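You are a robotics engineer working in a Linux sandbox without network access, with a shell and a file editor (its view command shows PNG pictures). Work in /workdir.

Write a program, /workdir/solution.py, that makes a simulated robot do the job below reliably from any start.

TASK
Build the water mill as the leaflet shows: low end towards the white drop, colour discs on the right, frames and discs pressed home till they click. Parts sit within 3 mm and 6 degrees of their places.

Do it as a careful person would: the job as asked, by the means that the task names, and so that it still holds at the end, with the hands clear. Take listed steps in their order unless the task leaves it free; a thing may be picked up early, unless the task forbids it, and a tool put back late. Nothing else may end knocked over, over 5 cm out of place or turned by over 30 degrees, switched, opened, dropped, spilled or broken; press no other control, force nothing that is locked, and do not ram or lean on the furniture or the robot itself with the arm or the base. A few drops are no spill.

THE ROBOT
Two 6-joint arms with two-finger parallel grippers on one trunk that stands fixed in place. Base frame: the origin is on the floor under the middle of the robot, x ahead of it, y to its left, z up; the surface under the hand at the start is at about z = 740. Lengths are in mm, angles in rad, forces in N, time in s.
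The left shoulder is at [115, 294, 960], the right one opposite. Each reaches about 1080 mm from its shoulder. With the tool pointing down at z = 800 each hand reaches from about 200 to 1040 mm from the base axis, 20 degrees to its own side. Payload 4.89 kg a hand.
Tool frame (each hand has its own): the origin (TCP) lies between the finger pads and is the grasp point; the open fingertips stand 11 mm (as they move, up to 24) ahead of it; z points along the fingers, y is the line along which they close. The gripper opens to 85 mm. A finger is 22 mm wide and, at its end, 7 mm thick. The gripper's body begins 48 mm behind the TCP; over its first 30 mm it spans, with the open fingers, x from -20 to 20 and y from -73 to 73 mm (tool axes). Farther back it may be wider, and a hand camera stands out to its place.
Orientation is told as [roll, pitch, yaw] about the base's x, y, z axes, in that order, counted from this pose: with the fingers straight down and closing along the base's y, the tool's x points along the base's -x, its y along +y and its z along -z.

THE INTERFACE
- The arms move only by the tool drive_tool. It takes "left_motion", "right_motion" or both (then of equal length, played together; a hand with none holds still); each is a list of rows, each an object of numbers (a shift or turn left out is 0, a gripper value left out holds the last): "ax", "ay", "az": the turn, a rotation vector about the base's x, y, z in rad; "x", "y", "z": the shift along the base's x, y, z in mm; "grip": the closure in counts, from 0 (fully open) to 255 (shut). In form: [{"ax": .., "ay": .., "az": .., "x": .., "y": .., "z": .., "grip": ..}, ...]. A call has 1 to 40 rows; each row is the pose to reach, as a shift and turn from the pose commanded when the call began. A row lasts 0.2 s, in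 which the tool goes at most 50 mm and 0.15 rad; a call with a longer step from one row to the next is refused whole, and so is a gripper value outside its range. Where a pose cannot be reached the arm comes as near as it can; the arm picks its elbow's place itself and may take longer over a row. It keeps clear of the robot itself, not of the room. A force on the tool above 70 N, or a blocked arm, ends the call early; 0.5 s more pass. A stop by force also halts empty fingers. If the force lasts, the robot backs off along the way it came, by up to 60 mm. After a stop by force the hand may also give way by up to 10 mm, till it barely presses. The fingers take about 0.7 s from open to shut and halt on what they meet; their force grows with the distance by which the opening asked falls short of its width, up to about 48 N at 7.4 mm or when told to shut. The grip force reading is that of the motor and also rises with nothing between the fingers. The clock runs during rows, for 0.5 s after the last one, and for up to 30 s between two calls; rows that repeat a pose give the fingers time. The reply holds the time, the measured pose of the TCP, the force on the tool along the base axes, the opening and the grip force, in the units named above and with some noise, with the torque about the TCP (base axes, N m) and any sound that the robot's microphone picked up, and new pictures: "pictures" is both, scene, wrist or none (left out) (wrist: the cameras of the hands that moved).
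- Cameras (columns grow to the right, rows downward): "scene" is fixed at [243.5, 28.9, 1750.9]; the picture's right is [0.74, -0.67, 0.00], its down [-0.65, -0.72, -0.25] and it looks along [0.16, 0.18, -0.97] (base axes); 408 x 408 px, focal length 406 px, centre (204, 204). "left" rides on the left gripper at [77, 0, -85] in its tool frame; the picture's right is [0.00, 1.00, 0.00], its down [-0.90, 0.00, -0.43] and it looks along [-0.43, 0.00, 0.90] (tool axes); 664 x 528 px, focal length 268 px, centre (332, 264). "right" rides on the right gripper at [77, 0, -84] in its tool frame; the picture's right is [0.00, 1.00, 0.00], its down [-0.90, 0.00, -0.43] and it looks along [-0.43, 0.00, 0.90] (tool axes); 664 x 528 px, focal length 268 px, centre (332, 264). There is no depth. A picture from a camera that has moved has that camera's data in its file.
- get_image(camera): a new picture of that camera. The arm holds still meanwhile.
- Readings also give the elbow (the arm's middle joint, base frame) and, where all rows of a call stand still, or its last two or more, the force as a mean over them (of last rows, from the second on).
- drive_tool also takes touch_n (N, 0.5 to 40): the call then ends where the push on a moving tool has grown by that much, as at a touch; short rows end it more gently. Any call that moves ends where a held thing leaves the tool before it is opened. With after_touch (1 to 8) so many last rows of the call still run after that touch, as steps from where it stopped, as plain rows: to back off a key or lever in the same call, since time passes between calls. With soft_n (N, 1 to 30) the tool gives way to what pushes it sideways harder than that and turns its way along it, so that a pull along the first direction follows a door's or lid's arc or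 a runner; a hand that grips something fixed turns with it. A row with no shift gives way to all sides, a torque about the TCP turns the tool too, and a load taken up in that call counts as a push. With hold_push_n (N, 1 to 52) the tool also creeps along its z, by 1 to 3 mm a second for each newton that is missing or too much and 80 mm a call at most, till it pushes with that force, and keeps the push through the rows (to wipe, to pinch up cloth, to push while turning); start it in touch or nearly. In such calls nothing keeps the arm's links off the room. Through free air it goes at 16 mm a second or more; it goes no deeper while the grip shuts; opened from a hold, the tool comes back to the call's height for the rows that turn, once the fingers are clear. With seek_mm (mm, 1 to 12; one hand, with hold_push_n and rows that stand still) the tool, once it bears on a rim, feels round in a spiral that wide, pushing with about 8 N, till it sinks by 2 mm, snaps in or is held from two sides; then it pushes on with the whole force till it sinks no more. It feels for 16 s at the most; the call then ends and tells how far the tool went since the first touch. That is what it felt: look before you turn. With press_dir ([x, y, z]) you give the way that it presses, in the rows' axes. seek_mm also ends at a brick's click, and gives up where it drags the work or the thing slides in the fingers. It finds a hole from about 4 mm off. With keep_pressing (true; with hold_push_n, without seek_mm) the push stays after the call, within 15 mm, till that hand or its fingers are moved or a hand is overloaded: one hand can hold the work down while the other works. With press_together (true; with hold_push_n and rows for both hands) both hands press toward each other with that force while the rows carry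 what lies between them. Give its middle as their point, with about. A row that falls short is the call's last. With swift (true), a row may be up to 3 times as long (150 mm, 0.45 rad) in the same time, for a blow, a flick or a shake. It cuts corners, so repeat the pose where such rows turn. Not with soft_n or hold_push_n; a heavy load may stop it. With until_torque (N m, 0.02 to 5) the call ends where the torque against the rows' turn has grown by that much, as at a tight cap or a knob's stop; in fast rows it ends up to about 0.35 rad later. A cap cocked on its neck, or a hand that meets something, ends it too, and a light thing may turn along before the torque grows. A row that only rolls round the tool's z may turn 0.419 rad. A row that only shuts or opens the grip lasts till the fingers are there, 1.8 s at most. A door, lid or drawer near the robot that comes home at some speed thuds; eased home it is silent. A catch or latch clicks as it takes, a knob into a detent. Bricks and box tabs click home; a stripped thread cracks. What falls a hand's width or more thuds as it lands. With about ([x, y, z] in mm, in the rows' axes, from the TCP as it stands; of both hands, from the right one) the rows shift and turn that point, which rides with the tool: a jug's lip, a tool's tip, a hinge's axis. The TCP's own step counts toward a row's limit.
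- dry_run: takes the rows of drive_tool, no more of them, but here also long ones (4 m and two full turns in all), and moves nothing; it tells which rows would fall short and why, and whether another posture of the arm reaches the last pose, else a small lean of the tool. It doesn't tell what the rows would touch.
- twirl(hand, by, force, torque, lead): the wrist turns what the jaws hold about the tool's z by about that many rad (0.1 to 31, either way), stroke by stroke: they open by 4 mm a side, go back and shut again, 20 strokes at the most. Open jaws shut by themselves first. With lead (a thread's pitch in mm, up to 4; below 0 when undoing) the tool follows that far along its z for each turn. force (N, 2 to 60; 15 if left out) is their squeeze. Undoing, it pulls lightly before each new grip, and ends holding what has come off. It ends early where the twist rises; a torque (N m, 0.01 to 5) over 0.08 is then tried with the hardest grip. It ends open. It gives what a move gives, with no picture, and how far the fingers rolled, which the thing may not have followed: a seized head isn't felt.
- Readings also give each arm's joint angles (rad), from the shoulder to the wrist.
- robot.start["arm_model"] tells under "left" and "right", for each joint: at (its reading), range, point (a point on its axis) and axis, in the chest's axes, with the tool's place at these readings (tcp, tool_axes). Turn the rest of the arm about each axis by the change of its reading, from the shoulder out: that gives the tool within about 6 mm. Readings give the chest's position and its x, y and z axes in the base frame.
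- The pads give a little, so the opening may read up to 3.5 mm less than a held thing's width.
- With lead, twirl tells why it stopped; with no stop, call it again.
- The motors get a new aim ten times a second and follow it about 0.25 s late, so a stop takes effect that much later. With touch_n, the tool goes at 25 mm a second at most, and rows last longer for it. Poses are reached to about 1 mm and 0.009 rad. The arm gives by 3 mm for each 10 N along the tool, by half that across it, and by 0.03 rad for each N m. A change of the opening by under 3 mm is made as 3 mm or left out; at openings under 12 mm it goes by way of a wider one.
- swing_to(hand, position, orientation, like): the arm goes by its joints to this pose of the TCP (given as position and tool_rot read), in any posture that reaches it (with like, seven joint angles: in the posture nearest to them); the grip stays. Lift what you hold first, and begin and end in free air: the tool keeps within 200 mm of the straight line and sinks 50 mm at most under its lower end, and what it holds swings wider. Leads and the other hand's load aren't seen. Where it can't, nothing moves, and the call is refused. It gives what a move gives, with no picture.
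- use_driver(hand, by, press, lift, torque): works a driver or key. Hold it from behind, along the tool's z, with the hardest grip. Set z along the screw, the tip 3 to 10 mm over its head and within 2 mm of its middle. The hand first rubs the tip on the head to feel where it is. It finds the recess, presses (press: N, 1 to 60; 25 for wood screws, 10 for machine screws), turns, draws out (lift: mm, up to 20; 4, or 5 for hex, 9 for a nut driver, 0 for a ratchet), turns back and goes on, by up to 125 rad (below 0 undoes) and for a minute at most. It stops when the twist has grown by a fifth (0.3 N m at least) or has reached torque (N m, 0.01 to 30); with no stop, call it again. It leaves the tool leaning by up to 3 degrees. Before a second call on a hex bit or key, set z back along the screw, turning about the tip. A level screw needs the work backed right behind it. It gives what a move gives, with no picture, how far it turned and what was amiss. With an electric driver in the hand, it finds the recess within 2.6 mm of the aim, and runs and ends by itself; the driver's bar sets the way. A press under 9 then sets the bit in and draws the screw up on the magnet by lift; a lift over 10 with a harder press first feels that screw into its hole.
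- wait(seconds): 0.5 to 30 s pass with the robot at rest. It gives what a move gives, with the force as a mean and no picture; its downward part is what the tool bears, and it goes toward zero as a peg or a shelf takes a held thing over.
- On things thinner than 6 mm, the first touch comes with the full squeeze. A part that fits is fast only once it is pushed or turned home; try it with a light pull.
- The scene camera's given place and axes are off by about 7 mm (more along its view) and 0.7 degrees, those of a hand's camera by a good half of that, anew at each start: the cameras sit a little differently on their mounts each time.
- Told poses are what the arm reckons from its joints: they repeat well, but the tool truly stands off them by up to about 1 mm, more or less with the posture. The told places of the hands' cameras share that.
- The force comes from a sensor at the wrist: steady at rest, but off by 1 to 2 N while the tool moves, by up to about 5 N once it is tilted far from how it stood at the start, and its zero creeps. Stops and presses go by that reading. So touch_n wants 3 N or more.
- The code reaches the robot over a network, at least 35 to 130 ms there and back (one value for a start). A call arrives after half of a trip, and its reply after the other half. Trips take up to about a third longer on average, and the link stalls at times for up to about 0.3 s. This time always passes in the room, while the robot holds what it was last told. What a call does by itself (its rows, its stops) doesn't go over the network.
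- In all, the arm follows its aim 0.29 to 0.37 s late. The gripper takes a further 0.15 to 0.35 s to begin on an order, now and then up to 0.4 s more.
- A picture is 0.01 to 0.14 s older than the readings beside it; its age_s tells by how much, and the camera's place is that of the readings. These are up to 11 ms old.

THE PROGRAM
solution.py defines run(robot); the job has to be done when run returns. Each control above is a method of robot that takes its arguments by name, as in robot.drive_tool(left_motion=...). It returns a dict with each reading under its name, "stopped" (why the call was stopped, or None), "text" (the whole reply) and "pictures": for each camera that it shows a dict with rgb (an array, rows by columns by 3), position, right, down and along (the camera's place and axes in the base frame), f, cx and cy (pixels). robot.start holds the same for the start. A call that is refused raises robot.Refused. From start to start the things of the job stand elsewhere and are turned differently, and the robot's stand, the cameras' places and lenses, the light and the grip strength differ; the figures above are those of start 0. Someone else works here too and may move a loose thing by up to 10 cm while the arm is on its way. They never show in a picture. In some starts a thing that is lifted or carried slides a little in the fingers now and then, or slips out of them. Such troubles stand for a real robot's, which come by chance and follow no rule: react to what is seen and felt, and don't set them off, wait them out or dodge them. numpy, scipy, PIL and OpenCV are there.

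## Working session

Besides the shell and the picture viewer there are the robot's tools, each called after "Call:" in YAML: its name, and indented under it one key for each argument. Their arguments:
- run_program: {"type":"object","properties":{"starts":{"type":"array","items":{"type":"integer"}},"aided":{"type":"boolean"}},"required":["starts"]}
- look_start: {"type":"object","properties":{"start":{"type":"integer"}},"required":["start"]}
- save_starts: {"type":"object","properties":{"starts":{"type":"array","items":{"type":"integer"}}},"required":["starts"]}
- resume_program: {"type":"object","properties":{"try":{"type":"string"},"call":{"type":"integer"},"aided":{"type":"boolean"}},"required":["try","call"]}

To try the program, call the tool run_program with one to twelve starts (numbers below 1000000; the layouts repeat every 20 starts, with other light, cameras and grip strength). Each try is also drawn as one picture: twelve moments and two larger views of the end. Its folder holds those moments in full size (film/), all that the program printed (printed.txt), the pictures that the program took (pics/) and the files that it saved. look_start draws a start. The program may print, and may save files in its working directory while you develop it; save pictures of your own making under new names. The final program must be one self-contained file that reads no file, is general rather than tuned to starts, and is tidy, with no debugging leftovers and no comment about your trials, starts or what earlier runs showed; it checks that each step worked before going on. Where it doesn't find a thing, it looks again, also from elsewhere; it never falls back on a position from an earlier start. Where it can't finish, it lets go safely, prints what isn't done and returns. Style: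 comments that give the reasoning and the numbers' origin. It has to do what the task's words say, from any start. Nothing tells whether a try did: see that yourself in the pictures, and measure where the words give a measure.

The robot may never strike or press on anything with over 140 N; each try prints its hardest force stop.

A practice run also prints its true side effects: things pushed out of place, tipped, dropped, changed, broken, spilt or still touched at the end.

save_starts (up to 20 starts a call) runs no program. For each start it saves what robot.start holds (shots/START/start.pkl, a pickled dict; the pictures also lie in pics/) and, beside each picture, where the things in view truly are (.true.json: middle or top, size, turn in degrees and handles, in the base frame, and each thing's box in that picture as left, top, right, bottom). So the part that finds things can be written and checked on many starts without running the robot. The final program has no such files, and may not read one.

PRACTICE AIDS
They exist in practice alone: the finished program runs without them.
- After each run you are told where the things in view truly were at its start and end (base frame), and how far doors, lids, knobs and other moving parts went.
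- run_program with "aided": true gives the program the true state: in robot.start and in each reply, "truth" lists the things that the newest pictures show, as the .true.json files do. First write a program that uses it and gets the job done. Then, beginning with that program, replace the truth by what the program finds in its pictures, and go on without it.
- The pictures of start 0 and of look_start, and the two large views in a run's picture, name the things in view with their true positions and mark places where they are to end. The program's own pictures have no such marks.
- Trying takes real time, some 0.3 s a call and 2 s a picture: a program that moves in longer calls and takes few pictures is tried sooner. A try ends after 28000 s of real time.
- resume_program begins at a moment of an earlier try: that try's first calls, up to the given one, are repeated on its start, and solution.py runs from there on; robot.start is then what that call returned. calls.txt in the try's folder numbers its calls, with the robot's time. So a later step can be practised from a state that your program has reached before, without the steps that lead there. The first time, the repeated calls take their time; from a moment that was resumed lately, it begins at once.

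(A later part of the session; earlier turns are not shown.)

```bash
cd /workdir && wc -l src/*.py && cat src/50_bench.py
```

```text
   120 src/10_geometry.py
   248 src/20_shapes.py
   459 src/30_vision.py
   402 src/40_arms.py
   402 src/50_bench.py
   153 src/55_grips.py
   447 src/60_job.py
  2231 total
# ----------------------------------------------------------------- the bench

# The height of each part's origin where it is laid out (in the rack, on the
# chocks, in the socket or on the tray), and the headings that look different.
LAID_OUT = {FRAME: (TABLE + 9, range(0, 360, 6)), FRAME_PAIR: (TABLE + 9, range(0, 360, 6)),
            WHEEL: (TABLE + 47, range(0, 360, 12)), DISC: (TRAY_FLOOR, [0]),
            BRIDGE: (TRAY_FLOOR, range(0, 360, 12)), HOPPER: (TABLE + 8, range(0, 180, 12)),
            STRAINER: (TRAY_FLOOR, range(0, 180, 12))}
STANDS = {FRAME_PAIR: RACK, WHEEL: CHOCKS, HOPPER: SOCKET}
PARTS = (FRAME, FRAME, WHEEL, WHEEL, BRIDGE, HOPPER, DISC, DISC, STRAINER)
# Sights of (heading, elevation, distance) at the table to the left (1) and right (-1) of the basin.
SIGHTS = {-1: [(-35, 60, 430), (-15, 55, 430), (0, 50, 430), (-35, 60, 500)],
          1: [(90, 55, 420), (75, 55, 420), (60, 55, 420), (75, 55, 500)]}


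def block(x0=-3000, x1=3000, y0=-3000, y1=3000, z0=0, z1=3000):
    return faces(box(x0, x1, y0, y1, z0, z1))


def righted(shape, T):
    """The same pose; for a round part, the one of its like poses whose z (a disc's x) is highest."""
    if shape.axis is None:
        return T
    return max((T @ spun("xyz"[shape.axis], angle) for angle in range(360)),
               key=lambda T: T[2, 0 if shape is DISC else 2])


class Bench(Rig):
    """Finds the things on the table and keeps track of them."""

    def __init__(self, robot):
        super().__init__(robot)
        self.basin, self.mill, self.trays, self.walls = None, [], {}, []
        # The left wall is not nearer than the arm reaches out at the start.
        balls = self.left.balls(self.left.T)
        self.wall = (balls[:, 1] + balls[:, 3]).max() if balls is not None else 0.0

    def loose(self, *shapes):
        return [t for t in self.things if t.shape in shapes and t not in (*self.mill, self.left.load)]

    def missing(self):
        """The shapes of the parts whose places are not known."""
        shapes = list(PARTS)
        for thing in self.things:
            if thing.shape in shapes:
                shapes.remove(thing.shape)
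        return shapes

    def furnish(self):
        """Sets the room's blocks from the places of the basin and the trays.

        The table stands along a wall on the left, with a kitchen counter and
        its oven on the right and the leaflet leaning on the wall behind. Each
        block is drawn at the nearest that these come to the trays. Until a tray
        is found, a high block covers where it and its parts may be.
        """
        x, y = self.basin.place[:2]
        self.room = [block(z1=TABLE)]
        if 1 in self.trays:
            left = self.trays[1].place
        else:
            left = (x - 60, y + 250)
            self.room.append(block(x0=x - 230, y0=y + 150, z1=TABLE + 190))
        if -1 in self.trays:
            right = self.trays[-1].place
        else:
            right = (x - 75, y - 250)
            self.room.append(block(x0=x - 230, y1=y - 120, z1=TABLE + 90))
        self.walls = [block(y0=max(self.wall + 5, left[1] + 145)), block(x0=x + 370),
                      block(x0=right[0] - 200, y1=right[1] - 160, z1=912),
                      block(x0=right[0] - 50, y1=right[1] - 245, z1=1200)]
        for foot, y0, y1 in ((x + 145, -140, 140), (left[0] + 180, 140, 320), (right[0] + 180, -330, -140)):
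            slope = [(foot, TABLE), (foot + 190, 1005), (foot + 190, 3000), (3000, 3000), (3000, TABLE)]
            self.walls.append(faces(prism(slope, 1, y + y0, y + y1)))
        self.room += self.walls

    def on_table(self, points, beyond=0.0):
        """Which points are at most some way inside the walls, the counter and the leaflet."""
        return np.all([(points @ planes[:, :3].T + planes[:, 3]).max(-1) > -beyond for planes in self.walls], axis=0)

    def park(self, hand):
        """Takes a hand out of the other's way, to beside the trunk."""
        for x, y, z in ((290, 380, 1120), (330, 300, 1150), (350, 220, 1200), (400, 150, 1250)):
            T = shift(x, -y * hand.side, z) @ DOWN
            if gap(hand.T, T)[0] < 10 or self.travel(hand, T):
                return
        raise Trouble(f"the {hand.name} hand has no way back")

    # ---- the first look round

    def spot_basin(self):
        """Roughly where the basin is: the largest patch of its blue on the table."""
        poses = poses_around(shift(600, 200, TABLE), 420, range(0, 180, 15), 20)
        pictures = self.robot.start["pictures"]
        self.room = [block(z1=TABLE), block(x0=250, z1=TABLE + 190), block(y0=self.wall + 5)]
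        for hand in (None, self.right, self.left):
            if hand:    # it may have hidden the basin
                self.park(hand)
                pictures = {name: self.robot.get_image(camera=name)["pictures"][name] for name in pictures}
            for name in ("scene", "right", "left"):
                view = View(pictures[name], colour_cast([pictures[name]]))
                for T in best_poses(view, BASIN, poses, 1, 30, least=0.35):
                    return Thing(BASIN, T)
        raise Trouble("the basin is not to be seen")

    def find_mill(self, view):
        """Seeks the basin far round its last place, its -x end at the white drop; tells if it is found."""
        poses = poses_around(levelled(self.basin.T), 150, range(0, 180, 5), 10)
        hiders = [t for t in (self.left.load,) if t]
        found = search(view, BASIN, poses, hiders, count=5, apart=20, sigma=(15, 15, 5, 0.01, 0.01, 0.2))
        if not found or found[0][0] < (0.5 if len(self.mill) == 1 else 0.3):
            return False
        ways = [levelled(found[0][1].T) @ spun("z", half_turn) for half_turn in (0, 180)]
        if self.trays:      # it is only pushed about, not turned round
            T = min(ways, key=lambda T: gap(T, self.basin.T)[1])
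        else:
            drop = np.insert(circle(4, 8, (DROP_X, 0)), 2, BASIN_FLOOR, axis=1)
            white = [view.share("white", apply(T, drop)) for T in ways]
            if max(white) < min(white) + 0.4:
                return False
            T = ways[int(np.argmax(white))]
        T[2, 3] = TABLE
        change = T @ inv(self.basin.T)
        for thing in self.mill:
            thing.T = change @ thing.T
        return True

    def survey(self):
        """Finds the basin, the trays and the parts, and the left camera's true mount."""
        self.basin, self.trays = self.basin or self.spot_basin(), {}
        self.things, self.mill = [self.basin], [self.basin]
        self.furnish()
        self.park(self.right)
        hand = self.left
        for towards in (0, 45, 90):
            view = self.look_at(hand, self.basin.place, [(towards, 68, 340), (towards, 55, 340)])
            if view and self.find_mill(view):
                break
        else:
            raise Trouble("the basin's white drop is not to be seen")
        self.furnish()
        # The trays flank the basin. Seen from four sides, it also shows how the camera sits.
        over_wheels = self.look_aside(-1)
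        close = self.look_at(hand, self.basin.middle, [(45, 50, 250), (30, 55, 270), (60, 60, 270)])
        over_frames = self.look_aside(1)
        views = [v for v in (view, over_wheels, close, over_frames) if v]
        body = Body([self.basin], self.basin.T, (15, 15, 0.4, 0.002, 0.002, 0.1))
        mount = fit(views, [body], reaches=(14, 10, 8, 6, 6, 4, 3, 2, 2), calibrate=True)
        if body.support < 0.7 or not (over_wheels and over_frames):
            raise Trouble("the basin does not show clearly")
        hand.mount = mount
        for view in views:
            view.mount, view.T = mount, view.told @ mount
        self.take_stock(over_frames, 1, (FRAME_PAIR, BRIDGE, DISC, DISC))
        self.take_stock(over_wheels, -1, (HOPPER, WHEEL, WHEEL, STRAINER))

    def look_aside(self, side):
        return self.look_at(self.left, self.basin.place + [0, 170 * side, 20], SIGHTS[side])

    def take_stock(self, view, side, shapes):
        """Finds the left (1) or right (-1) tray and the parts laid out on it; if need be, from elsewhere."""
        guess = shift(*self.basin.place[:2], TABLE) @ shift(y=265 * side)
        found = search(view, TRAY, poses_around(guess, 120, range(-12, 13, 3), 8), self.things, count=3)
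        if not found:
            raise Trouble("a tray is not to be seen")
        tray = self.trays[side] = found[0][1]
        self.things.append(tray)
        self.furnish()
        unseen = self.find_all(view, shapes, tray.place)
        if unseen:      # they stand somewhere there all the same
            x, y, _ = tray.place
            for view in self.look_round(tray.place + 60 * UP, 330, 2, block(x - 160, x + 160, y - 140, y + 140, z1=930)):
                unseen = self.find_all(view, unseen, tray.place)

    def find_all(self, view, shapes, middle):
        """Seeks parts of some shapes on a tray, then round it; gives the shapes that are not seen."""
        parts, unseen = [], []
        for shape in shapes:
            thing = self.find(view, shape, middle, 150) or self.find(view, shape, middle, 280)
            if thing:
                new = [Thing(FRAME, thing.T @ shift(y=y)) for y in RACK_Y] if shape is FRAME_PAIR else [thing]
                parts += new
                self.things += new + ([Thing(STANDS[shape], thing.T)] if shape in STANDS else [])
            else:
                unseen.append(shape)
        if parts:   # now that it is known what hides what, all fit better
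            fit([view], [resting([t], LAID_OUT[t.shape][0]) for t in parts], self.things, (6, 4, 3, 2))
        return unseen

    def find(self, view, shape, near, radius, instead_of=None, to_beat=0.0):
        """A thing of a shape, standing as it was laid out, that is not yet known."""
        height, headings = LAID_OUT[shape]
        known = [t for t in self.things if t is not instead_of]
        poses = poses_around(shift(near[0], near[1], height), radius, headings, 8 if radius > 60 else 5)
        free = self.on_table(poses[:, :3, 3], 20)
        for twin in (t for t in known if t.shape is shape):
            free &= norm(poses[:, :3, 3] - twin.place, axis=1) > 35
        found = search(view, shape, poses[free], known, count=5) if free.any() else []
        if found and shape is WHEEL:    # only the white axle tells its two ends apart
            ways = np.array([found[0][1].T @ spun("z", half_turn) for half_turn in (0, 180)])
            found = search(view, shape, ways, known, count=2)
        return found[0][1] if found and found[0][0] > max(0.55, to_beat) else None

    # ---- looking again

    def confirm(self, views, thing):
        """Fits a loose thing where it was last seen, and gives its support; 1 if it is hidden."""
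        before = thing.T
        if thing.level:
            body = resting([thing], LAID_OUT[thing.shape][0])
        else:   # its turn, and its distance from a single camera, are better known from several close views
            slack = (3, 3, 3 if len(views) > 1 else 0.05, 0.003, 0.003, 0.003)
            body = Body([thing], pose(thing.middle, views[0].T[:3, :3]), slack)
        fit(views, [body], self.things, (8, 6, 4, 3, 2, 2))
        if body.count <= 30 or body.support < 0.5:
            thing.T = before
        return body.support if body.count > 30 else 1.0

    def refind(self, view, thing):
        """Makes sure of a loose thing's pose just before it is grasped."""
        support = self.confirm([view], thing)
        # A fair fit may still be a wrong one, as when it is off by one row of the strainer's holes.
        found = thing.level and support < 0.85 and self.find(view, thing.shape, thing.place, 30, thing, support)
        if found:
            thing.T = found.T
        elif support < 0.5 and thing is not self.right.load:
            self.forget(thing)
            raise Trouble(f"the {thing.shape.name} is not where it was")

    def fit_mill(self, views, bodies=()):
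        """Fits the mill, along with some bodies; tells whether it is still about where it was."""
        parts = [t for t in self.mill if all(t not in body.things for body in bodies)]
        before, mill = [t.T for t in parts], resting(parts, TABLE)
        fit(views, [*bodies, mill], self.things, (8, 6, 4, 3, 2, 2))
        # Where little of it shows, the two edges of its rim can be mixed up, which makes 2.5 mm.
        if mill.count < 150 or mill.support < 0.4:
            for thing, T in zip(parts, before):
                thing.T = T
        return mill.count < 50 or mill.support > 0.3

    def measure(self, hand, with_mill=True):
        """Fits the held part and the mill in one picture; either may have been shifted.

        Only the left camera's mount is known well, so it also looks at the right hand's load.
        """
        load, others = hand.load, [t for t in self.things if t is not hand.load]
        views = [self.look(hand)] if hand is self.left else self.look_round(load.middle, 240, 2)
        if not views:
            raise Trouble("the hand finds no way to look from")
        for second_try in (False, True):
            before, held, moved = load.T, Body([load], hand.T, IN_HAND), False
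            if with_mill:
                moved = not self.fit_mill(views, [held])
            else:
                fit(views, [held], others, (8, 6, 4, 3, 2, 2))
            slid = held.count > 30 and held.support < (0.4 if second_try else 0.6)
            if slid or held.count <= 30:
                load.T = before
            if not (slid or moved) or second_try:
                break
            if slid:
                slides = itertools.product(range(-21, 22, 3), range(-21, 22, 3), np.radians(range(-45, 46, 5)))
                poses = np.array([hand.T @ step(np.array([x, 0, z, 0, a, 0])) @ hand.hold for x, z, a in slides])
                for support, found in search(views[0], load.shape, poses, others, 6, 6, IN_HAND, hand.T)[:1]:
                    load.T = found.T if support > held.support else load.T
            if moved:
                self.find_mill(views[0])
        hand.carry(load)
        if slid or moved:
            raise Trouble(f"the {load.shape.name if slid else 'mill'} is not where it was")

    def misplaced(self, views, thing, slack):
        """Whether the views show a part of the mill more than `slack` mm or 5 degrees off its place."""
        goal = inv(self.basin.T) @ thing.T
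        part = floating(thing, (4, 4, 4, 0.04, 0.04, 0.04))
        there = self.fit_mill(views, [part])
        seen, thing.T = Thing(thing.shape, thing.T), self.basin.T @ goal
        if not there:
            raise Trouble("the mill is not where it was")
        off = norm(seen.middle - thing.middle) > slack or gap(seen.T, thing.T)[1] > np.radians(5)
        return part.count > 30 and (off or part.support < 0.35)

    def look_round(self, point, distance, count=3, unknown=None):
        """Views of a point from several sides, as far apart as the arm can get; it keeps off an `unknown` block."""
        views, headings, room = [], [], self.room
        self.room = room if unknown is None else room + [unknown]
        try:
            for towards in (10, 90, -60, 130, 50, -25, 170, -100):
                if len(views) < count and all(abs(towards - other) > 30 for other in headings):
                    sights = [(towards, elevation, distance + more) for more in (0, 70) for elevation in (55, 68, 42)]
                    view = self.look_at(self.left, point, sights)
                    if view:
                        views.append(view)
                        headings.append(towards)
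        finally:
            self.room = room
        return views

    def review(self):
        """Looks over the whole table, and hunts for each part that is not where it was."""
        ahead = self.look_at(self.left, self.basin.middle, [(0, 65, 470), (20, 55, 470), (45, 55, 470)])
        aside = {side: self.look_aside(side) for side in (-1, 1)}
        views = [view for view in (ahead, *aside.values()) if view]
        if not views:
            raise Trouble("the hand finds no way to look from")
        if not self.fit_mill(views) and not any(self.find_mill(view) and self.fit_mill(views) for view in views):
            raise Trouble("the mill is not to be seen")
        for side, view in aside.items():
            if view:
                self.refind_tray(view, self.trays[side])
        self.furnish()
        # The frames go first, since a fallen one may cover other parts.
        for shape in dict.fromkeys(PARTS):
            doubted = [t for t in self.mill if t.shape is shape and not t.fast and self.misplaced(views, t, 5)]
            doubted += [t for t in self.loose(shape) if self.confirm(views, t) < 0.6]
            for thing in doubted:
                self.forget(thing)
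            while shape in self.missing() and self.hunt(views, shape, doubted):
                pass

    def refind_tray(self, view, tray):
        """Finds a tray again, in case it has been pushed; its stands are fixed to it."""
        others = [t for t in self.things if t is not tray]
        for support, found in search(view, TRAY, poses_around(tray.T, 100, range(-12, 13, 3), 8), others, count=3)[:1]:
            if support > 0.4 and gap(found.T, tray.T)[0] > 4:
                change = found.T @ inv(tray.T)
                for thing in [t for t in self.things if t.shape in (TRAY, *STANDS.values())
                              and norm(t.place - tray.place) < 170]:
                    thing.T = change @ thing.T

    def forget(self, thing):
        self.things, self.mill = ([t for t in known if t is not thing] for known in (self.things, self.mill))

    def hunt(self, views, shape, former):
        """Takes a close look at the largest stray patches of a part's colour; tells if one is the part."""
        spots, mill = [], Obstacles([planes for thing in self.mill for planes in thing.blocks()])
        for view in views:
            for area, middle, _ in itertools.islice(blobs(view.stray(shape, self.things, self.basin.place)), 20):
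                eye, ray = view.T[:3, 3], view.rays(middle)
                for height in range(0, 280, 30):    # it lies on the table or on the mill
                    point = eye + ray * (TABLE + shape.radius / 2 + height - eye[2]) / min(ray[2], -0.1)
                    size = area / (view.scale_at(point) * shape.radius) ** 2
                    borne = not height or mill.distance(np.array([[*point, 0.7 * shape.radius]])) < 0
                    if borne and 0.1 < size < 6 and norm(point - self.basin.place) < 520 and self.on_table(point, 40):
                        spots.append((view, min(size, 1.0), point))

        def agreement(point):
            return sum(max((size / (1 + (norm(point - other) / 35) ** 2) for seen_in, size, other in spots
                            if seen_in is view), default=0) for view in views)

        tried = []
        for point in sorted((point for _, _, point in spots), key=agreement, reverse=True):
            if len(tried) < 3 and all(norm(point - other) > 70 for other in tried):
                tried.append(point)
                if self.examine(shape, point, former):
                    return True
        return False

    def examine(self, shape, point, former):
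        """Looks from close by for parts of a shape near a point; tells if it found one.

        `former` are such parts at their last known poses.
        """
        # However the part lies there, it is within this block.
        (x, y, z), r = point, shape.radius
        views = self.look_round(point, 210 + r, 3, block(x - r, x + r, y - r, y + r, z1=z + r + 10))
        found = []
        while shape in self.missing() and (thing := self.recognise(views, shape, point, former)):
            self.things.append(thing)
            found.append(thing)
        if len(found) > 1:      # one may lean on the other
            fit(views, [floating(thing, LYING) for thing in found], self.things)
        return bool(found)

    def recognise(self, views, shape, near, former):
        """A part that some close views show near a point, in whatever pose; or None."""
        patches = [patch for view in views for patch in [Patch(view, shape, self.things, near)] if patch.own.any()]
        if len(patches) < 2:
            return None
        guesses = tumble(patches, shape, near)
        if shape.axis is not None:  # its patch is the same with the ends swapped
            middle = shift(*shape.patch_points.mean(0) * np.eye(3)[shape.axis])
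            guesses += [T @ middle @ spun("x", 180) @ inv(middle) for T in guesses[:3]]
        guesses += [thing.T for thing in (self.find(patches[0].view, shape, near, 60), *former) if thing]
        twins, rated = [t for t in self.things if t.shape is shape], []
        for T in guesses:
            thing = Thing(shape, T, level=False)
            body = floating(thing, LYING)
            fit(views, [body], self.things, (14, 10, 8, 6, 6, 4, 3, 2, 2))
            for view in views:
                view.T = view.told @ view.mount
            likeness = np.mean([patch.likeness(thing) for patch in patches])
            if body.support > 0.45 and likeness > 0.35 and apply(thing.T, shape.skin)[:, 2].min() > TABLE - 4 \
                    and all(norm(thing.middle - twin.middle) > 11 for twin in twins):
                rated.append((body.support + likeness, thing))
        if not rated:
            return None
        thing = max(rated, key=lambda pair: pair[0])[1]
        thing.T = righted(shape, thing.T)
        return thing
```

```bash
cd /workdir && cat src/60_job.py
```

```text
# ------------------------------------------------------------------- the job

def way_out(T):
    """The way on which open fingers at a pose pass what is between them: steeply up if they point down."""
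    return unit(UP - T[2, 1] * T[:3, 1]) if T[2, 2] < -0.45 else -T[:3, 2]


class Job(Bench):
    """The left hand places all parts; the right one helps to press the discs on, and to change grips."""

    SETBACKS = 12       # after so many the job is given up
    HANDS_APART = 6.0   # at a hand-over; the two arms' told places differ by up to 2 mm
    MEETING_PLACES = ((0, -130, 220), (0, -130, 320), (-70, -200, 280), (70, -200, 280))    # from the basin

    def __init__(self, robot):
        super().__init__(robot)
        self.places, self.misses = leaflet(), []

    # ---- choosing grips

    def free_goals(self, place):
        return [goal for goal in place.goals if not any(
            t.shape is place.shape and norm(t.place - apply(self.basin.T, goal[:3, 3])) < 20 for t in self.mill)]

    def plan(self, hand, place, thing):
        """For each grip, the goals at which the hand is clear with it, the best first.

        The best is where the tool is most upright and, of the two slots, the one
        further from the rack: so no frame has to be carried over the other.
        """
        obstacles, free, plans = self.obstacles(hand, [thing]), self.free_goals(place), {}
        shifts = [shift(), shift(*place.exit), shift(*place.way * (place.entry + 20))]
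        for grip in place.grips:
            def rank(goal):
                return round((goal @ grip.T)[2, 2], 3), (self.basin.T @ goal)[1, 3]

            goals = [goal for goal in sorted(free, key=rank)[:5] if all(
                obstacles.distance(hand.balls(self.basin.T @ S @ goal @ grip.T, grip.parting, laden=False)) > 3
                for S in shifts)]
            if goals:
                plans[grip] = goals
        return plans

    def usable(self, hand, thing, grips, T=None):
        """The grips that have room at a thing (if it lay at T), each with an opening and a way out."""
        T = thing.T if T is None else T
        around, itself = self.obstacles(hand, [thing]), Obstacles(Thing(thing.shape, T).blocks())
        choices = [(grip, grip.opening) for grip in grips]
        if hand is self.left:   # it sees where it grasps, so in a tight place 2.5 mm at each finger will do
            choices += [(grip, grip.width + 5) for grip in grips if grip.opening > grip.width + 6]
        for grip, opening in choices:
            tool = T @ grip.T
            # What lies on something is taken from above, and squeezed from its sides.
            if thing is not self.other(hand).load and (tool[2, 2] > -0.45 or abs(tool[2, 1]) > 0.72):
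                continue
            snug = np.clip(itself.distance(gripper_balls(tool, opening)), -2, 2) - 0.7
            # A hand that does not see comes along its tool, so that it keeps off the part until the last.
            for way in (way_out(tool), -tool[:3, 2]) if hand is self.left else (-tool[:3, 2],):
                poses = [shift(*way * rise) @ tool for rise in (0, 6, 12, 18, 25, 35, 45)]
                if not around.let_pass([hand.balls(at, opening, laden=False) for at in poses[::2]], 1.5):
                    break
                if all(itself.distance(gripper_balls(at, opening)) > snug for at in poses):
                    yield grip, opening, way
                    break

    def meetings(self, giver, grips):
        """Poses of a held part, each with a grip for the other hand that has room; the handiest first."""
        taker, thing, held = self.other(giver), giver.load, inv(giver.hold)
        fingers = gripper_balls(held, giver.opening + 14)
        grips = [grip for grip in grips if room_between(grip.balls, fingers) > self.HANDS_APART]
        # It is handiest if each tool points from its own shoulder down towards the part.
        turns = Rotation.random(1500, random_state=0).as_matrix()
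        tools = np.array([held[:3, 2]] + [grip.T[:3, 2] for grip in grips]) @ turns.transpose(0, 2, 1)
        ease = tools[:, 1:] @ (0.3, 0.6 * taker.side, -0.74) + tools[:, :1] @ (0.3, 0.6 * giver.side, -0.74)
        ease -= np.linspace(0, 0.4, len(grips))     # the grips are listed by how well they hold
        around = Obstacles(self.obstacles(giver).blocks)
        for k, (x, y, z) in itertools.product(np.argsort(-ease, axis=None)[:400], self.MEETING_PLACES):
            grip = grips[k % len(grips)]
            T = pose(self.basin.place + (x, y, z), turns[k // len(grips)]) @ shift(*-thing.shape.middle)
            tool = T @ grip.T
            arm, drawn_back = (giver.balls(T @ held @ shift(z=-back), laden=False) for back in (0, 45))
            ways = (taker.balls(tool @ shift(z=-back), grip.opening) for back in (0, 20, 45))
            if min(map(around.distance, (arm, drawn_back, skin_balls(thing.shape, T)))) > 25 and all(
                    around.distance(balls) > self.MARGIN and room_between(balls, arm) > self.HANDS_APART
                    for balls in ways):
                yield T, grip

    # ---- taking and putting down

    def take(self, hand, thing, grips):
        """Grasps a thing with the first grip that has room, looking again just before.

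        Returns that grip, or None if none of them can be reached.
        """
        def above(rise):
            return shift(*way * rise) @ thing.T @ grip.T

        def doubts(grip):   # how often a like grip has missed; at a part as laid out, that is mostly chance
            return sum(name == thing.shape.name and norm((T - grip.T)[:3, 2]) < 0.45 and gap(T, grip.T)[0] < 15
                       for name, T in self.misses) // (3 if thing.level else 1)

        for _ in range(5):
            for grip, opening, way in self.usable(hand, thing, sorted(grips, key=doubts)):
                if self.travel(hand, above(45), opening):
                    break
            else:
                return None
            if hand is self.left:   # the right camera's mount is not known so well
                self.refind(self.look(hand), thing)
            distance, angle = gap(hand.aim, above(45))
            if distance > 8 or angle > 0.1:
                continue
            self.slide(hand, above(35))
            if not self.feel(hand, above(0), 8) and gap(hand.T, above(0))[0] < 3:
                self.grip(hand, 0)
                if abs(hand.opening - grip.width) < 3:
                    hand.width, hand.parting = hand.opening, grip.parting
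                    hand.carry(thing)
                    return grip
                self.grip(hand, opening)
            self.misses.append((thing.shape.name, grip.T))
            self.slide(hand, above(45))
        raise Trouble(f"the {thing.shape.name} could not be grasped")

    def lift(self, hand):
        """Lifts the load out of its stand. A fallen part may sag as it is lifted, so it is looked at."""
        self.slide(hand, shift(z=25) @ hand.aim, 8)
        if not hand.load.level:
            self.measure(hand, with_mill=False)
            self.work_free(hand)
        hand.load.level = False

    def let_go(self, hand, way):
        hand.carry(None)
        self.grip(hand, hand.parting)
        self.slide(hand, shift(*way) @ hand.aim, 12)

    def lodgings(self, hand, thing, hold, ways):
        """Free poses on the trays and in the basin at which the hand can set a thing down."""
        spots = [apply(tray.T, (x, y, 0))[:2].tolist() + [TRAY_FLOOR] for tray in self.trays.values()
                 for x in range(-105, 106, 35) for y in range(-80, 81, 40)]
        spots += [apply(self.basin.T, (x, 0, BASIN_FLOOR)) for x in (-40, 0, 40) if len(self.mill) < 3]
        spots += [apply(t.T, (0, 0, 16)) for t in self.things if t.shape is RACK]   # between its slots
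        spots = sorted(np.array(spots), key=lambda spot: norm(spot - thing.middle))
        obstacles, shape = self.obstacles(hand, [thing]), thing.shape
        for rest, towards in itertools.product(ways, range(0, 360, 30)):
            centred = spun("z", towards + heading(self.basin.T)) @ rest @ shift(*-shape.middle)
            centred[2, 3] -= apply(centred, shape.corners)[:, 2].min()
            tool = centred @ inv(hold)
            if tool[2, 2] > 0.3 or abs(tool[2, 1]) > 0.7:
                continue
            # Raised by 8 mm, the thing has to be 6 mm from all around it.
            free = (T for T in (shift(*spot) @ centred for spot in spots)
                    if obstacles.distance(skin_balls(shape, shift(z=8) @ T)) > 6
                    and obstacles.distance(hand.balls(T @ inv(hold), hand.parting, laden=False)) > 1)
            yield from itertools.islice(free, 4)

    def set_down(self, hand, poses):
        """Puts the load down at the first of some poses that can be reached; tells if it did."""
        for T in itertools.islice(poses, 8):
            tool = T @ inv(hand.hold)
            if self.travel(hand, shift(z=25) @ tool):
                self.feel(hand, shift(z=-5) @ tool, 4, 1.5)
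                self.let_go(hand, 45 * way_out(tool))
                return True
        return False

    def pass_on(self, giver, grips):
        """Hands the load to the other hand, which takes it by one of some grips; gives that grip."""
        taker, thing = self.other(giver), giver.load
        for T, grip in itertools.islice(self.meetings(giver, grips), 12):
            if not self.travel(giver, T @ inv(giver.hold)):
                continue
            self.measure(giver, with_mill=False)
            if self.take(taker, thing, [grip]):
                self.let_go(giver, -45 * giver.T[:3, 2])
                self.park(giver)
                return grip
            self.park(taker)
        raise Trouble(f"the hands cannot meet at the {thing.shape.name}")

    def nudge(self, thing, grips):
        """Pushes a fallen part, the shut fingertips at its edge, to where most of some grips have room."""
        hand, shape, back = self.left, thing.shape, inv(thing.T)
        around, pushes = self.obstacles(hand, [thing]), []
        for length, towards in itertools.product((45, 90), range(0, 360, 30)):
            way, across, _ = spun("z", towards)[:3, :3].T
            # It may slide down from what it lies on, but not up anything.
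            if not around.let_pass([skin_balls(shape, shift(*way * gone + 6 * UP) @ thing.T)
                                    for gone in (20, length)], 1):
                continue
            room = len(list(self.usable(hand, thing, grips, shift(*length * way) @ thing.T)))
            # The further off its middle, the more it turns instead. Leaning fingers need a longer run-up.
            for aside, run_up in itertools.product((0, 15, -15, 30, -30, 45, -45), (0, 14)):
                eye = thing.middle + aside * across + 2 * UP - 200 * way
                depth = shape.depth(apply(back, eye), back[None, :3, :3] @ way)[0][0]
                if room and depth < np.inf:
                    pushes.append((room / (20 + abs(aside)), eye + (depth - run_up) * way, way, length))
        turns = [leaning(lean, towards, spin) for lean in (0, 25, 45, 60) for towards in range(0, 360, 30)
                 for spin in (90, -90, 180)]
        for _, point, way, length in sorted(pushes, key=lambda push: -push[0]):
            ends = [shift(*point + gone * way) for gone in (-25, length)]
            T = self.poke(hand, point, way, (axes for axes in turns if around.let_pass(
                [hand.balls(end @ axes @ shift(z=-tip_ahead(0)), 0) for end in ends], 2)))
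            if T is not None:
                self.feel(hand, shift(*length * way) @ T, 6)
                self.slide(hand, shift(*25 * UP - 15 * way) @ hand.aim)
                self.forget(thing)
                raise Trouble(f"the {shape.name} had to be pushed out of its corner")

    def pick_up(self, thing, place, plans, last):
        """Gets a part into the left hand by a planned grip, if need be by way of the right hand.

        The `last` part of its kind is nudged if there is no room at it.
        """
        def apart(grip, others):
            return any(room_between(grip.balls, other.balls) > self.HANDS_APART for other in others)

        hand = self.left
        grip = self.take(hand, thing, plans)
        if grip:
            self.lift(hand)
            return grip
        # The right hand grasps blind, so its fingers have to open wide.
        spare = spare_grips(thing.shape)
        helps = [grip for grip in spare if grip.opening > grip.width + 15 and apart(grip, plans)]
        lifts = [grip for grip in place.grips + spare if apart(grip, helps)]
        if self.take(hand, thing, lifts):
            self.lift(hand)
            self.pass_on(hand, helps)
            return self.pass_on(self.right, plans)
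        if last:
            self.nudge(thing, [*plans, *lifts])
        return None

    # ---- building

    def insert(self, hand, place, goals):
        """Brings the load to a goal, lined up by sight; where it catches, a little aside."""
        way, entry = place.way, place.entry
        u, v = np.eye(3)[np.abs(way) < 0.5]

        def tool(offset):
            return self.basin.T @ shift(*offset) @ goal @ inv(hand.hold)

        for _ in range(4):
            for goal in goals:
                if self.travel(hand, tool(way * (entry + 20))):
                    break
            else:
                raise Trouble(f"there is no way to the {place.name}'s place")
            self.measure(hand)
            if gap(hand.aim, tool(way * (entry + 20)))[0] < 12:
                break
        # Downwards the touch tells the end. Sideways the mill slides before a touch
        # is felt, so the part first goes 5 mm in, and the picture tells if it caught.
        stages = (-3,) if way @ UP else (entry - 5, 0.5)
        try:
            # The parts find their way in from about 1 mm off.
            for a, b in ((0, 0), (0, 0), (0, 1), (0, -1), (1, 0), (-1, 0), (0, 2), (0, -2)):
                aside = 1.3 * (a * u + b * v)
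                self.slide(hand, tool(aside + way * (entry + 5)))
                self.measure(hand)
                self.slide(hand, tool(aside + way * (entry + 2)))
                for height in stages:
                    self.feel(hand, tool(aside + way * height), 5, 1.2)
                    self.measure(hand)
                    if (apply(inv(self.basin.T), hand.load.place) - goal[:3, 3]) @ way > max(height, 0) + 3:
                        break
                else:
                    return goal
            raise Trouble(f"the {place.name} does not go into its place")
        except Trouble:
            self.slide(hand, shift(*self.basin.T[:3, :3] @ way * (entry + 20)) @ hand.aim, 12)
            raise

    def press(self, place, pushes):
        """Presses harder step by step until it clicks, and eases off.

        `pushes` gives each hand's pose at the touch and the direction to press in.
        """
        def go(force):
            goals = {hand: shift(*give(T, force * way)) @ T for hand, (T, way) in pushes.items()}
            self.drive({hand: [blend(hand.aim, T, min(k / 5, 1)) for k in range(1, 8)] for hand, T in goals.items()})

        place.presses += 1
        try:
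            for force in (12, 22, 32, 42, 51, 59):      # push fits take up to 45 N; about 0.9 of these arrive
                if not self.clicks:
                    go(force)
            go(0)
            self.drive({hand: [shift(*-back * way) @ T for back in (7, 15, 15)] for hand, (T, way) in pushes.items()})
        finally:
            place.thing.fast = self.clicks > 0

    def poke(self, hand, point, way, turns):
        """Brings the shut fingertips 15 mm before a point, turned in one of some ways.

        Gives their pose at the touch, where their foremost edge is on the point; None if there is no way.
        """
        obstacles = self.obstacles(hand)
        for axes in turns:
            edges = apply(axes, [(x, 0, tip_ahead(0)) for x in (-11, 11)])
            T = shift(*point - edges[edges @ way > (edges @ way).max() - 1].mean(0)) @ axes
            before = shift(*-15 * way) @ T
            if obstacles.distance(hand.balls(before, 0)) > 6 and self.travel(hand, before, 0):
                return T
        return None

    def press_frame(self, place):
        """Presses on the front horn, over the slot's middle; held, it would slide and wedge a finger."""
        hand, towards = self.left, 90 + (heading(self.basin.T) + 90) % 180 - 90
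        T = self.poke(hand, apply(place.thing.T, (0, 0, FRAME_TOP)), -UP,
                      [leaning(lean, towards, spin) for lean in (0, 20, -20, 40) for spin in (180, 0)])
        if T is None:
            raise Trouble(f"there is no way to press the {place.name}")
        if not self.feel(hand, shift(z=-3) @ T, 5, 1.5):
            self.slide(hand, shift(z=15) @ T)
            raise Trouble(f"the {place.name} is not felt")
        self.press(place, {hand: (hand.aim, -UP)})
        # The hand that brings the next frame hides the basin, so this is the time to measure it.
        self.grip(hand, FULL_OPENING)
        if not self.fit_mill([self.look(hand)]):
            raise Trouble("the mill is not where it was")

    def press_disc(self, place):
        """The mill is light, so one hand presses the disc and the other the axle's far end."""
        x, _, z = place.goals[0][:3, 3]
        along = self.basin.T[:3, 1]
        ends = [((x, LONG_END + DISC_BORE - DISC_THICK - 1, z), along), ((x, SHORT_END, z), -along)]
        pushes = {}
        for hand, (point, way) in zip((self.left, self.right), sorted(ends, key=lambda end: end[1][1])):
            towards = np.degrees(np.arctan2(way[1], way[0]))
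            turns = [pose(axes=turn(np.radians(roll) * hand.side * way)) @ leaning(lean, towards, spin)
                     for roll in (0, -25, 25, -45) for lean in (40, 32, 50, 25, 60) for spin in (0, 180)]
            pushes[hand] = self.poke(hand, apply(self.basin.T, point), way, turns), way
            if pushes[hand][0] is None:
                raise Trouble(f"there is no way to press the {place.name}")
        self.drive({hand: [blend(hand.aim, T, min(k / 5, 1)) for k in range(1, 7)] for hand, (T, _) in pushes.items()})
        self.press(place, pushes)
        self.park(self.right)

    def fit_in(self, place, thing, goal):
        place.thing, thing.T = thing, self.basin.T @ goal
        self.mill.append(thing)

    def fetch(self, place):
        """Takes a part for a place and sets it in."""
        hand = self.left
        # A fallen part goes first, as it may lie on others. Else the nearest leaves the hand most room.
        parts = sorted(self.loose(place.shape), key=lambda t: (t.level, norm(t.middle[:2])))
        for thing in parts:
            plans = self.plan(hand, place, thing)
            grip = self.pick_up(thing, place, plans, thing is parts[-1])
            if grip:
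                break
        else:
            raise Trouble(f"the {place.name} " + ("lies out of reach" if parts else "is not to be seen"))
        self.fit_in(place, thing, self.insert(hand, place, plans[grip]))
        self.let_go(hand, self.basin.T[:3, :3] @ place.exit)
        # The task allows 3 mm; a frame or a disc is yet to be pressed.
        slack = 6 if place.clicks else 2.6
        view = self.look(hand)
        if self.misplaced([view], thing, slack):
            if self.misplaced([view] + self.look_round(thing.middle, 260, 2), thing, slack):
                self.forget(thing)
                raise Trouble(f"the {place.name} does not sit right")

    def is_done(self, place):
        return place.thing in self.mill and (place.thing.fast or not place.clicks or place.presses >= 3)

    def build(self, place):
        """Takes a place one step further."""
        if place.thing not in self.mill:
            place.presses = self.clicks = 0
            # A part that slipped out right over its place may have fallen into it.
            for thing, goal in itertools.product(self.loose(place.shape), self.free_goals(place)):
                distance, angle = gap(thing.T, self.basin.T @ goal)
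                if distance < 3 and angle < (0.05 if place.shape.axis is None else 0.15):
                    return self.fit_in(place, thing, goal)
            self.fetch(place)
        elif place.shape is FRAME:
            self.press_frame(place)
        else:
            self.press_disc(place)

    def clear_hands(self):
        """Sets down what is held, and draws the right hand back."""
        for hand in (hand for hand in (self.left, self.right) if hand.load):
            load = hand.load
            self.park(self.other(hand))
            if not self.set_down(hand, self.lodgings(hand, load, hand.hold, rests(load.shape))):
                self.feel(hand, shift(z=TABLE - 5 - apply(load.T, load.shape.corners)[:, 2].min()) @ hand.aim, 4)
                self.let_go(hand, 45 * way_out(hand.T))
            self.forget(load)
        self.park(self.right)

    def assemble(self):
        """Works through the leaflet; after each setback, and at the end, it looks everything over."""
        setbacks, surveyed, sure = 0, False, True
        while True:
            try:
                if not surveyed:
                    self.survey()
                    surveyed = True
                if not sure:
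                    self.clear_hands()
                    self.review()
                    sure = True
                place = next((place for place in self.places if not self.is_done(place)), None)
                if place:
                    self.build(place)
                elif self.inspect():
                    return
            except Trouble as trouble:
                print(f"Setback: {trouble}.")
                setbacks, sure = setbacks + 1, False
                if setbacks >= self.SETBACKS:
                    return

    def inspect(self):
        """Looks at the finished mill from three sides."""
        views = self.look_round(apply(self.basin.T, (0, 0, 170)), 330)
        for place in self.places:
            if views and not place.thing.fast and self.misplaced(views, place.thing, 3):
                self.forget(place.thing)
                raise Trouble(f"the {place.name} does not sit right")
        return True

    def finish(self):
        """Leaves the hands empty and clear, and tells what is not done."""
        try:
            self.clear_hands()
            self.park(self.left)
        except Trouble as trouble:
            print(f"Not clear: {trouble}.")
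        undone = [f"the {place.name} is not " + ("pressed home" if place.thing in self.mill else "in its place")
                  for place in self.places if place.thing not in self.mill or place.clicks and not place.thing.fast]
        print("Not done: " + "; ".join(undone) + "." if undone else "The mill is built.")


def run(robot):
    job = Job(robot)
    try:
        job.assemble()
    finally:
        job.finish()
```

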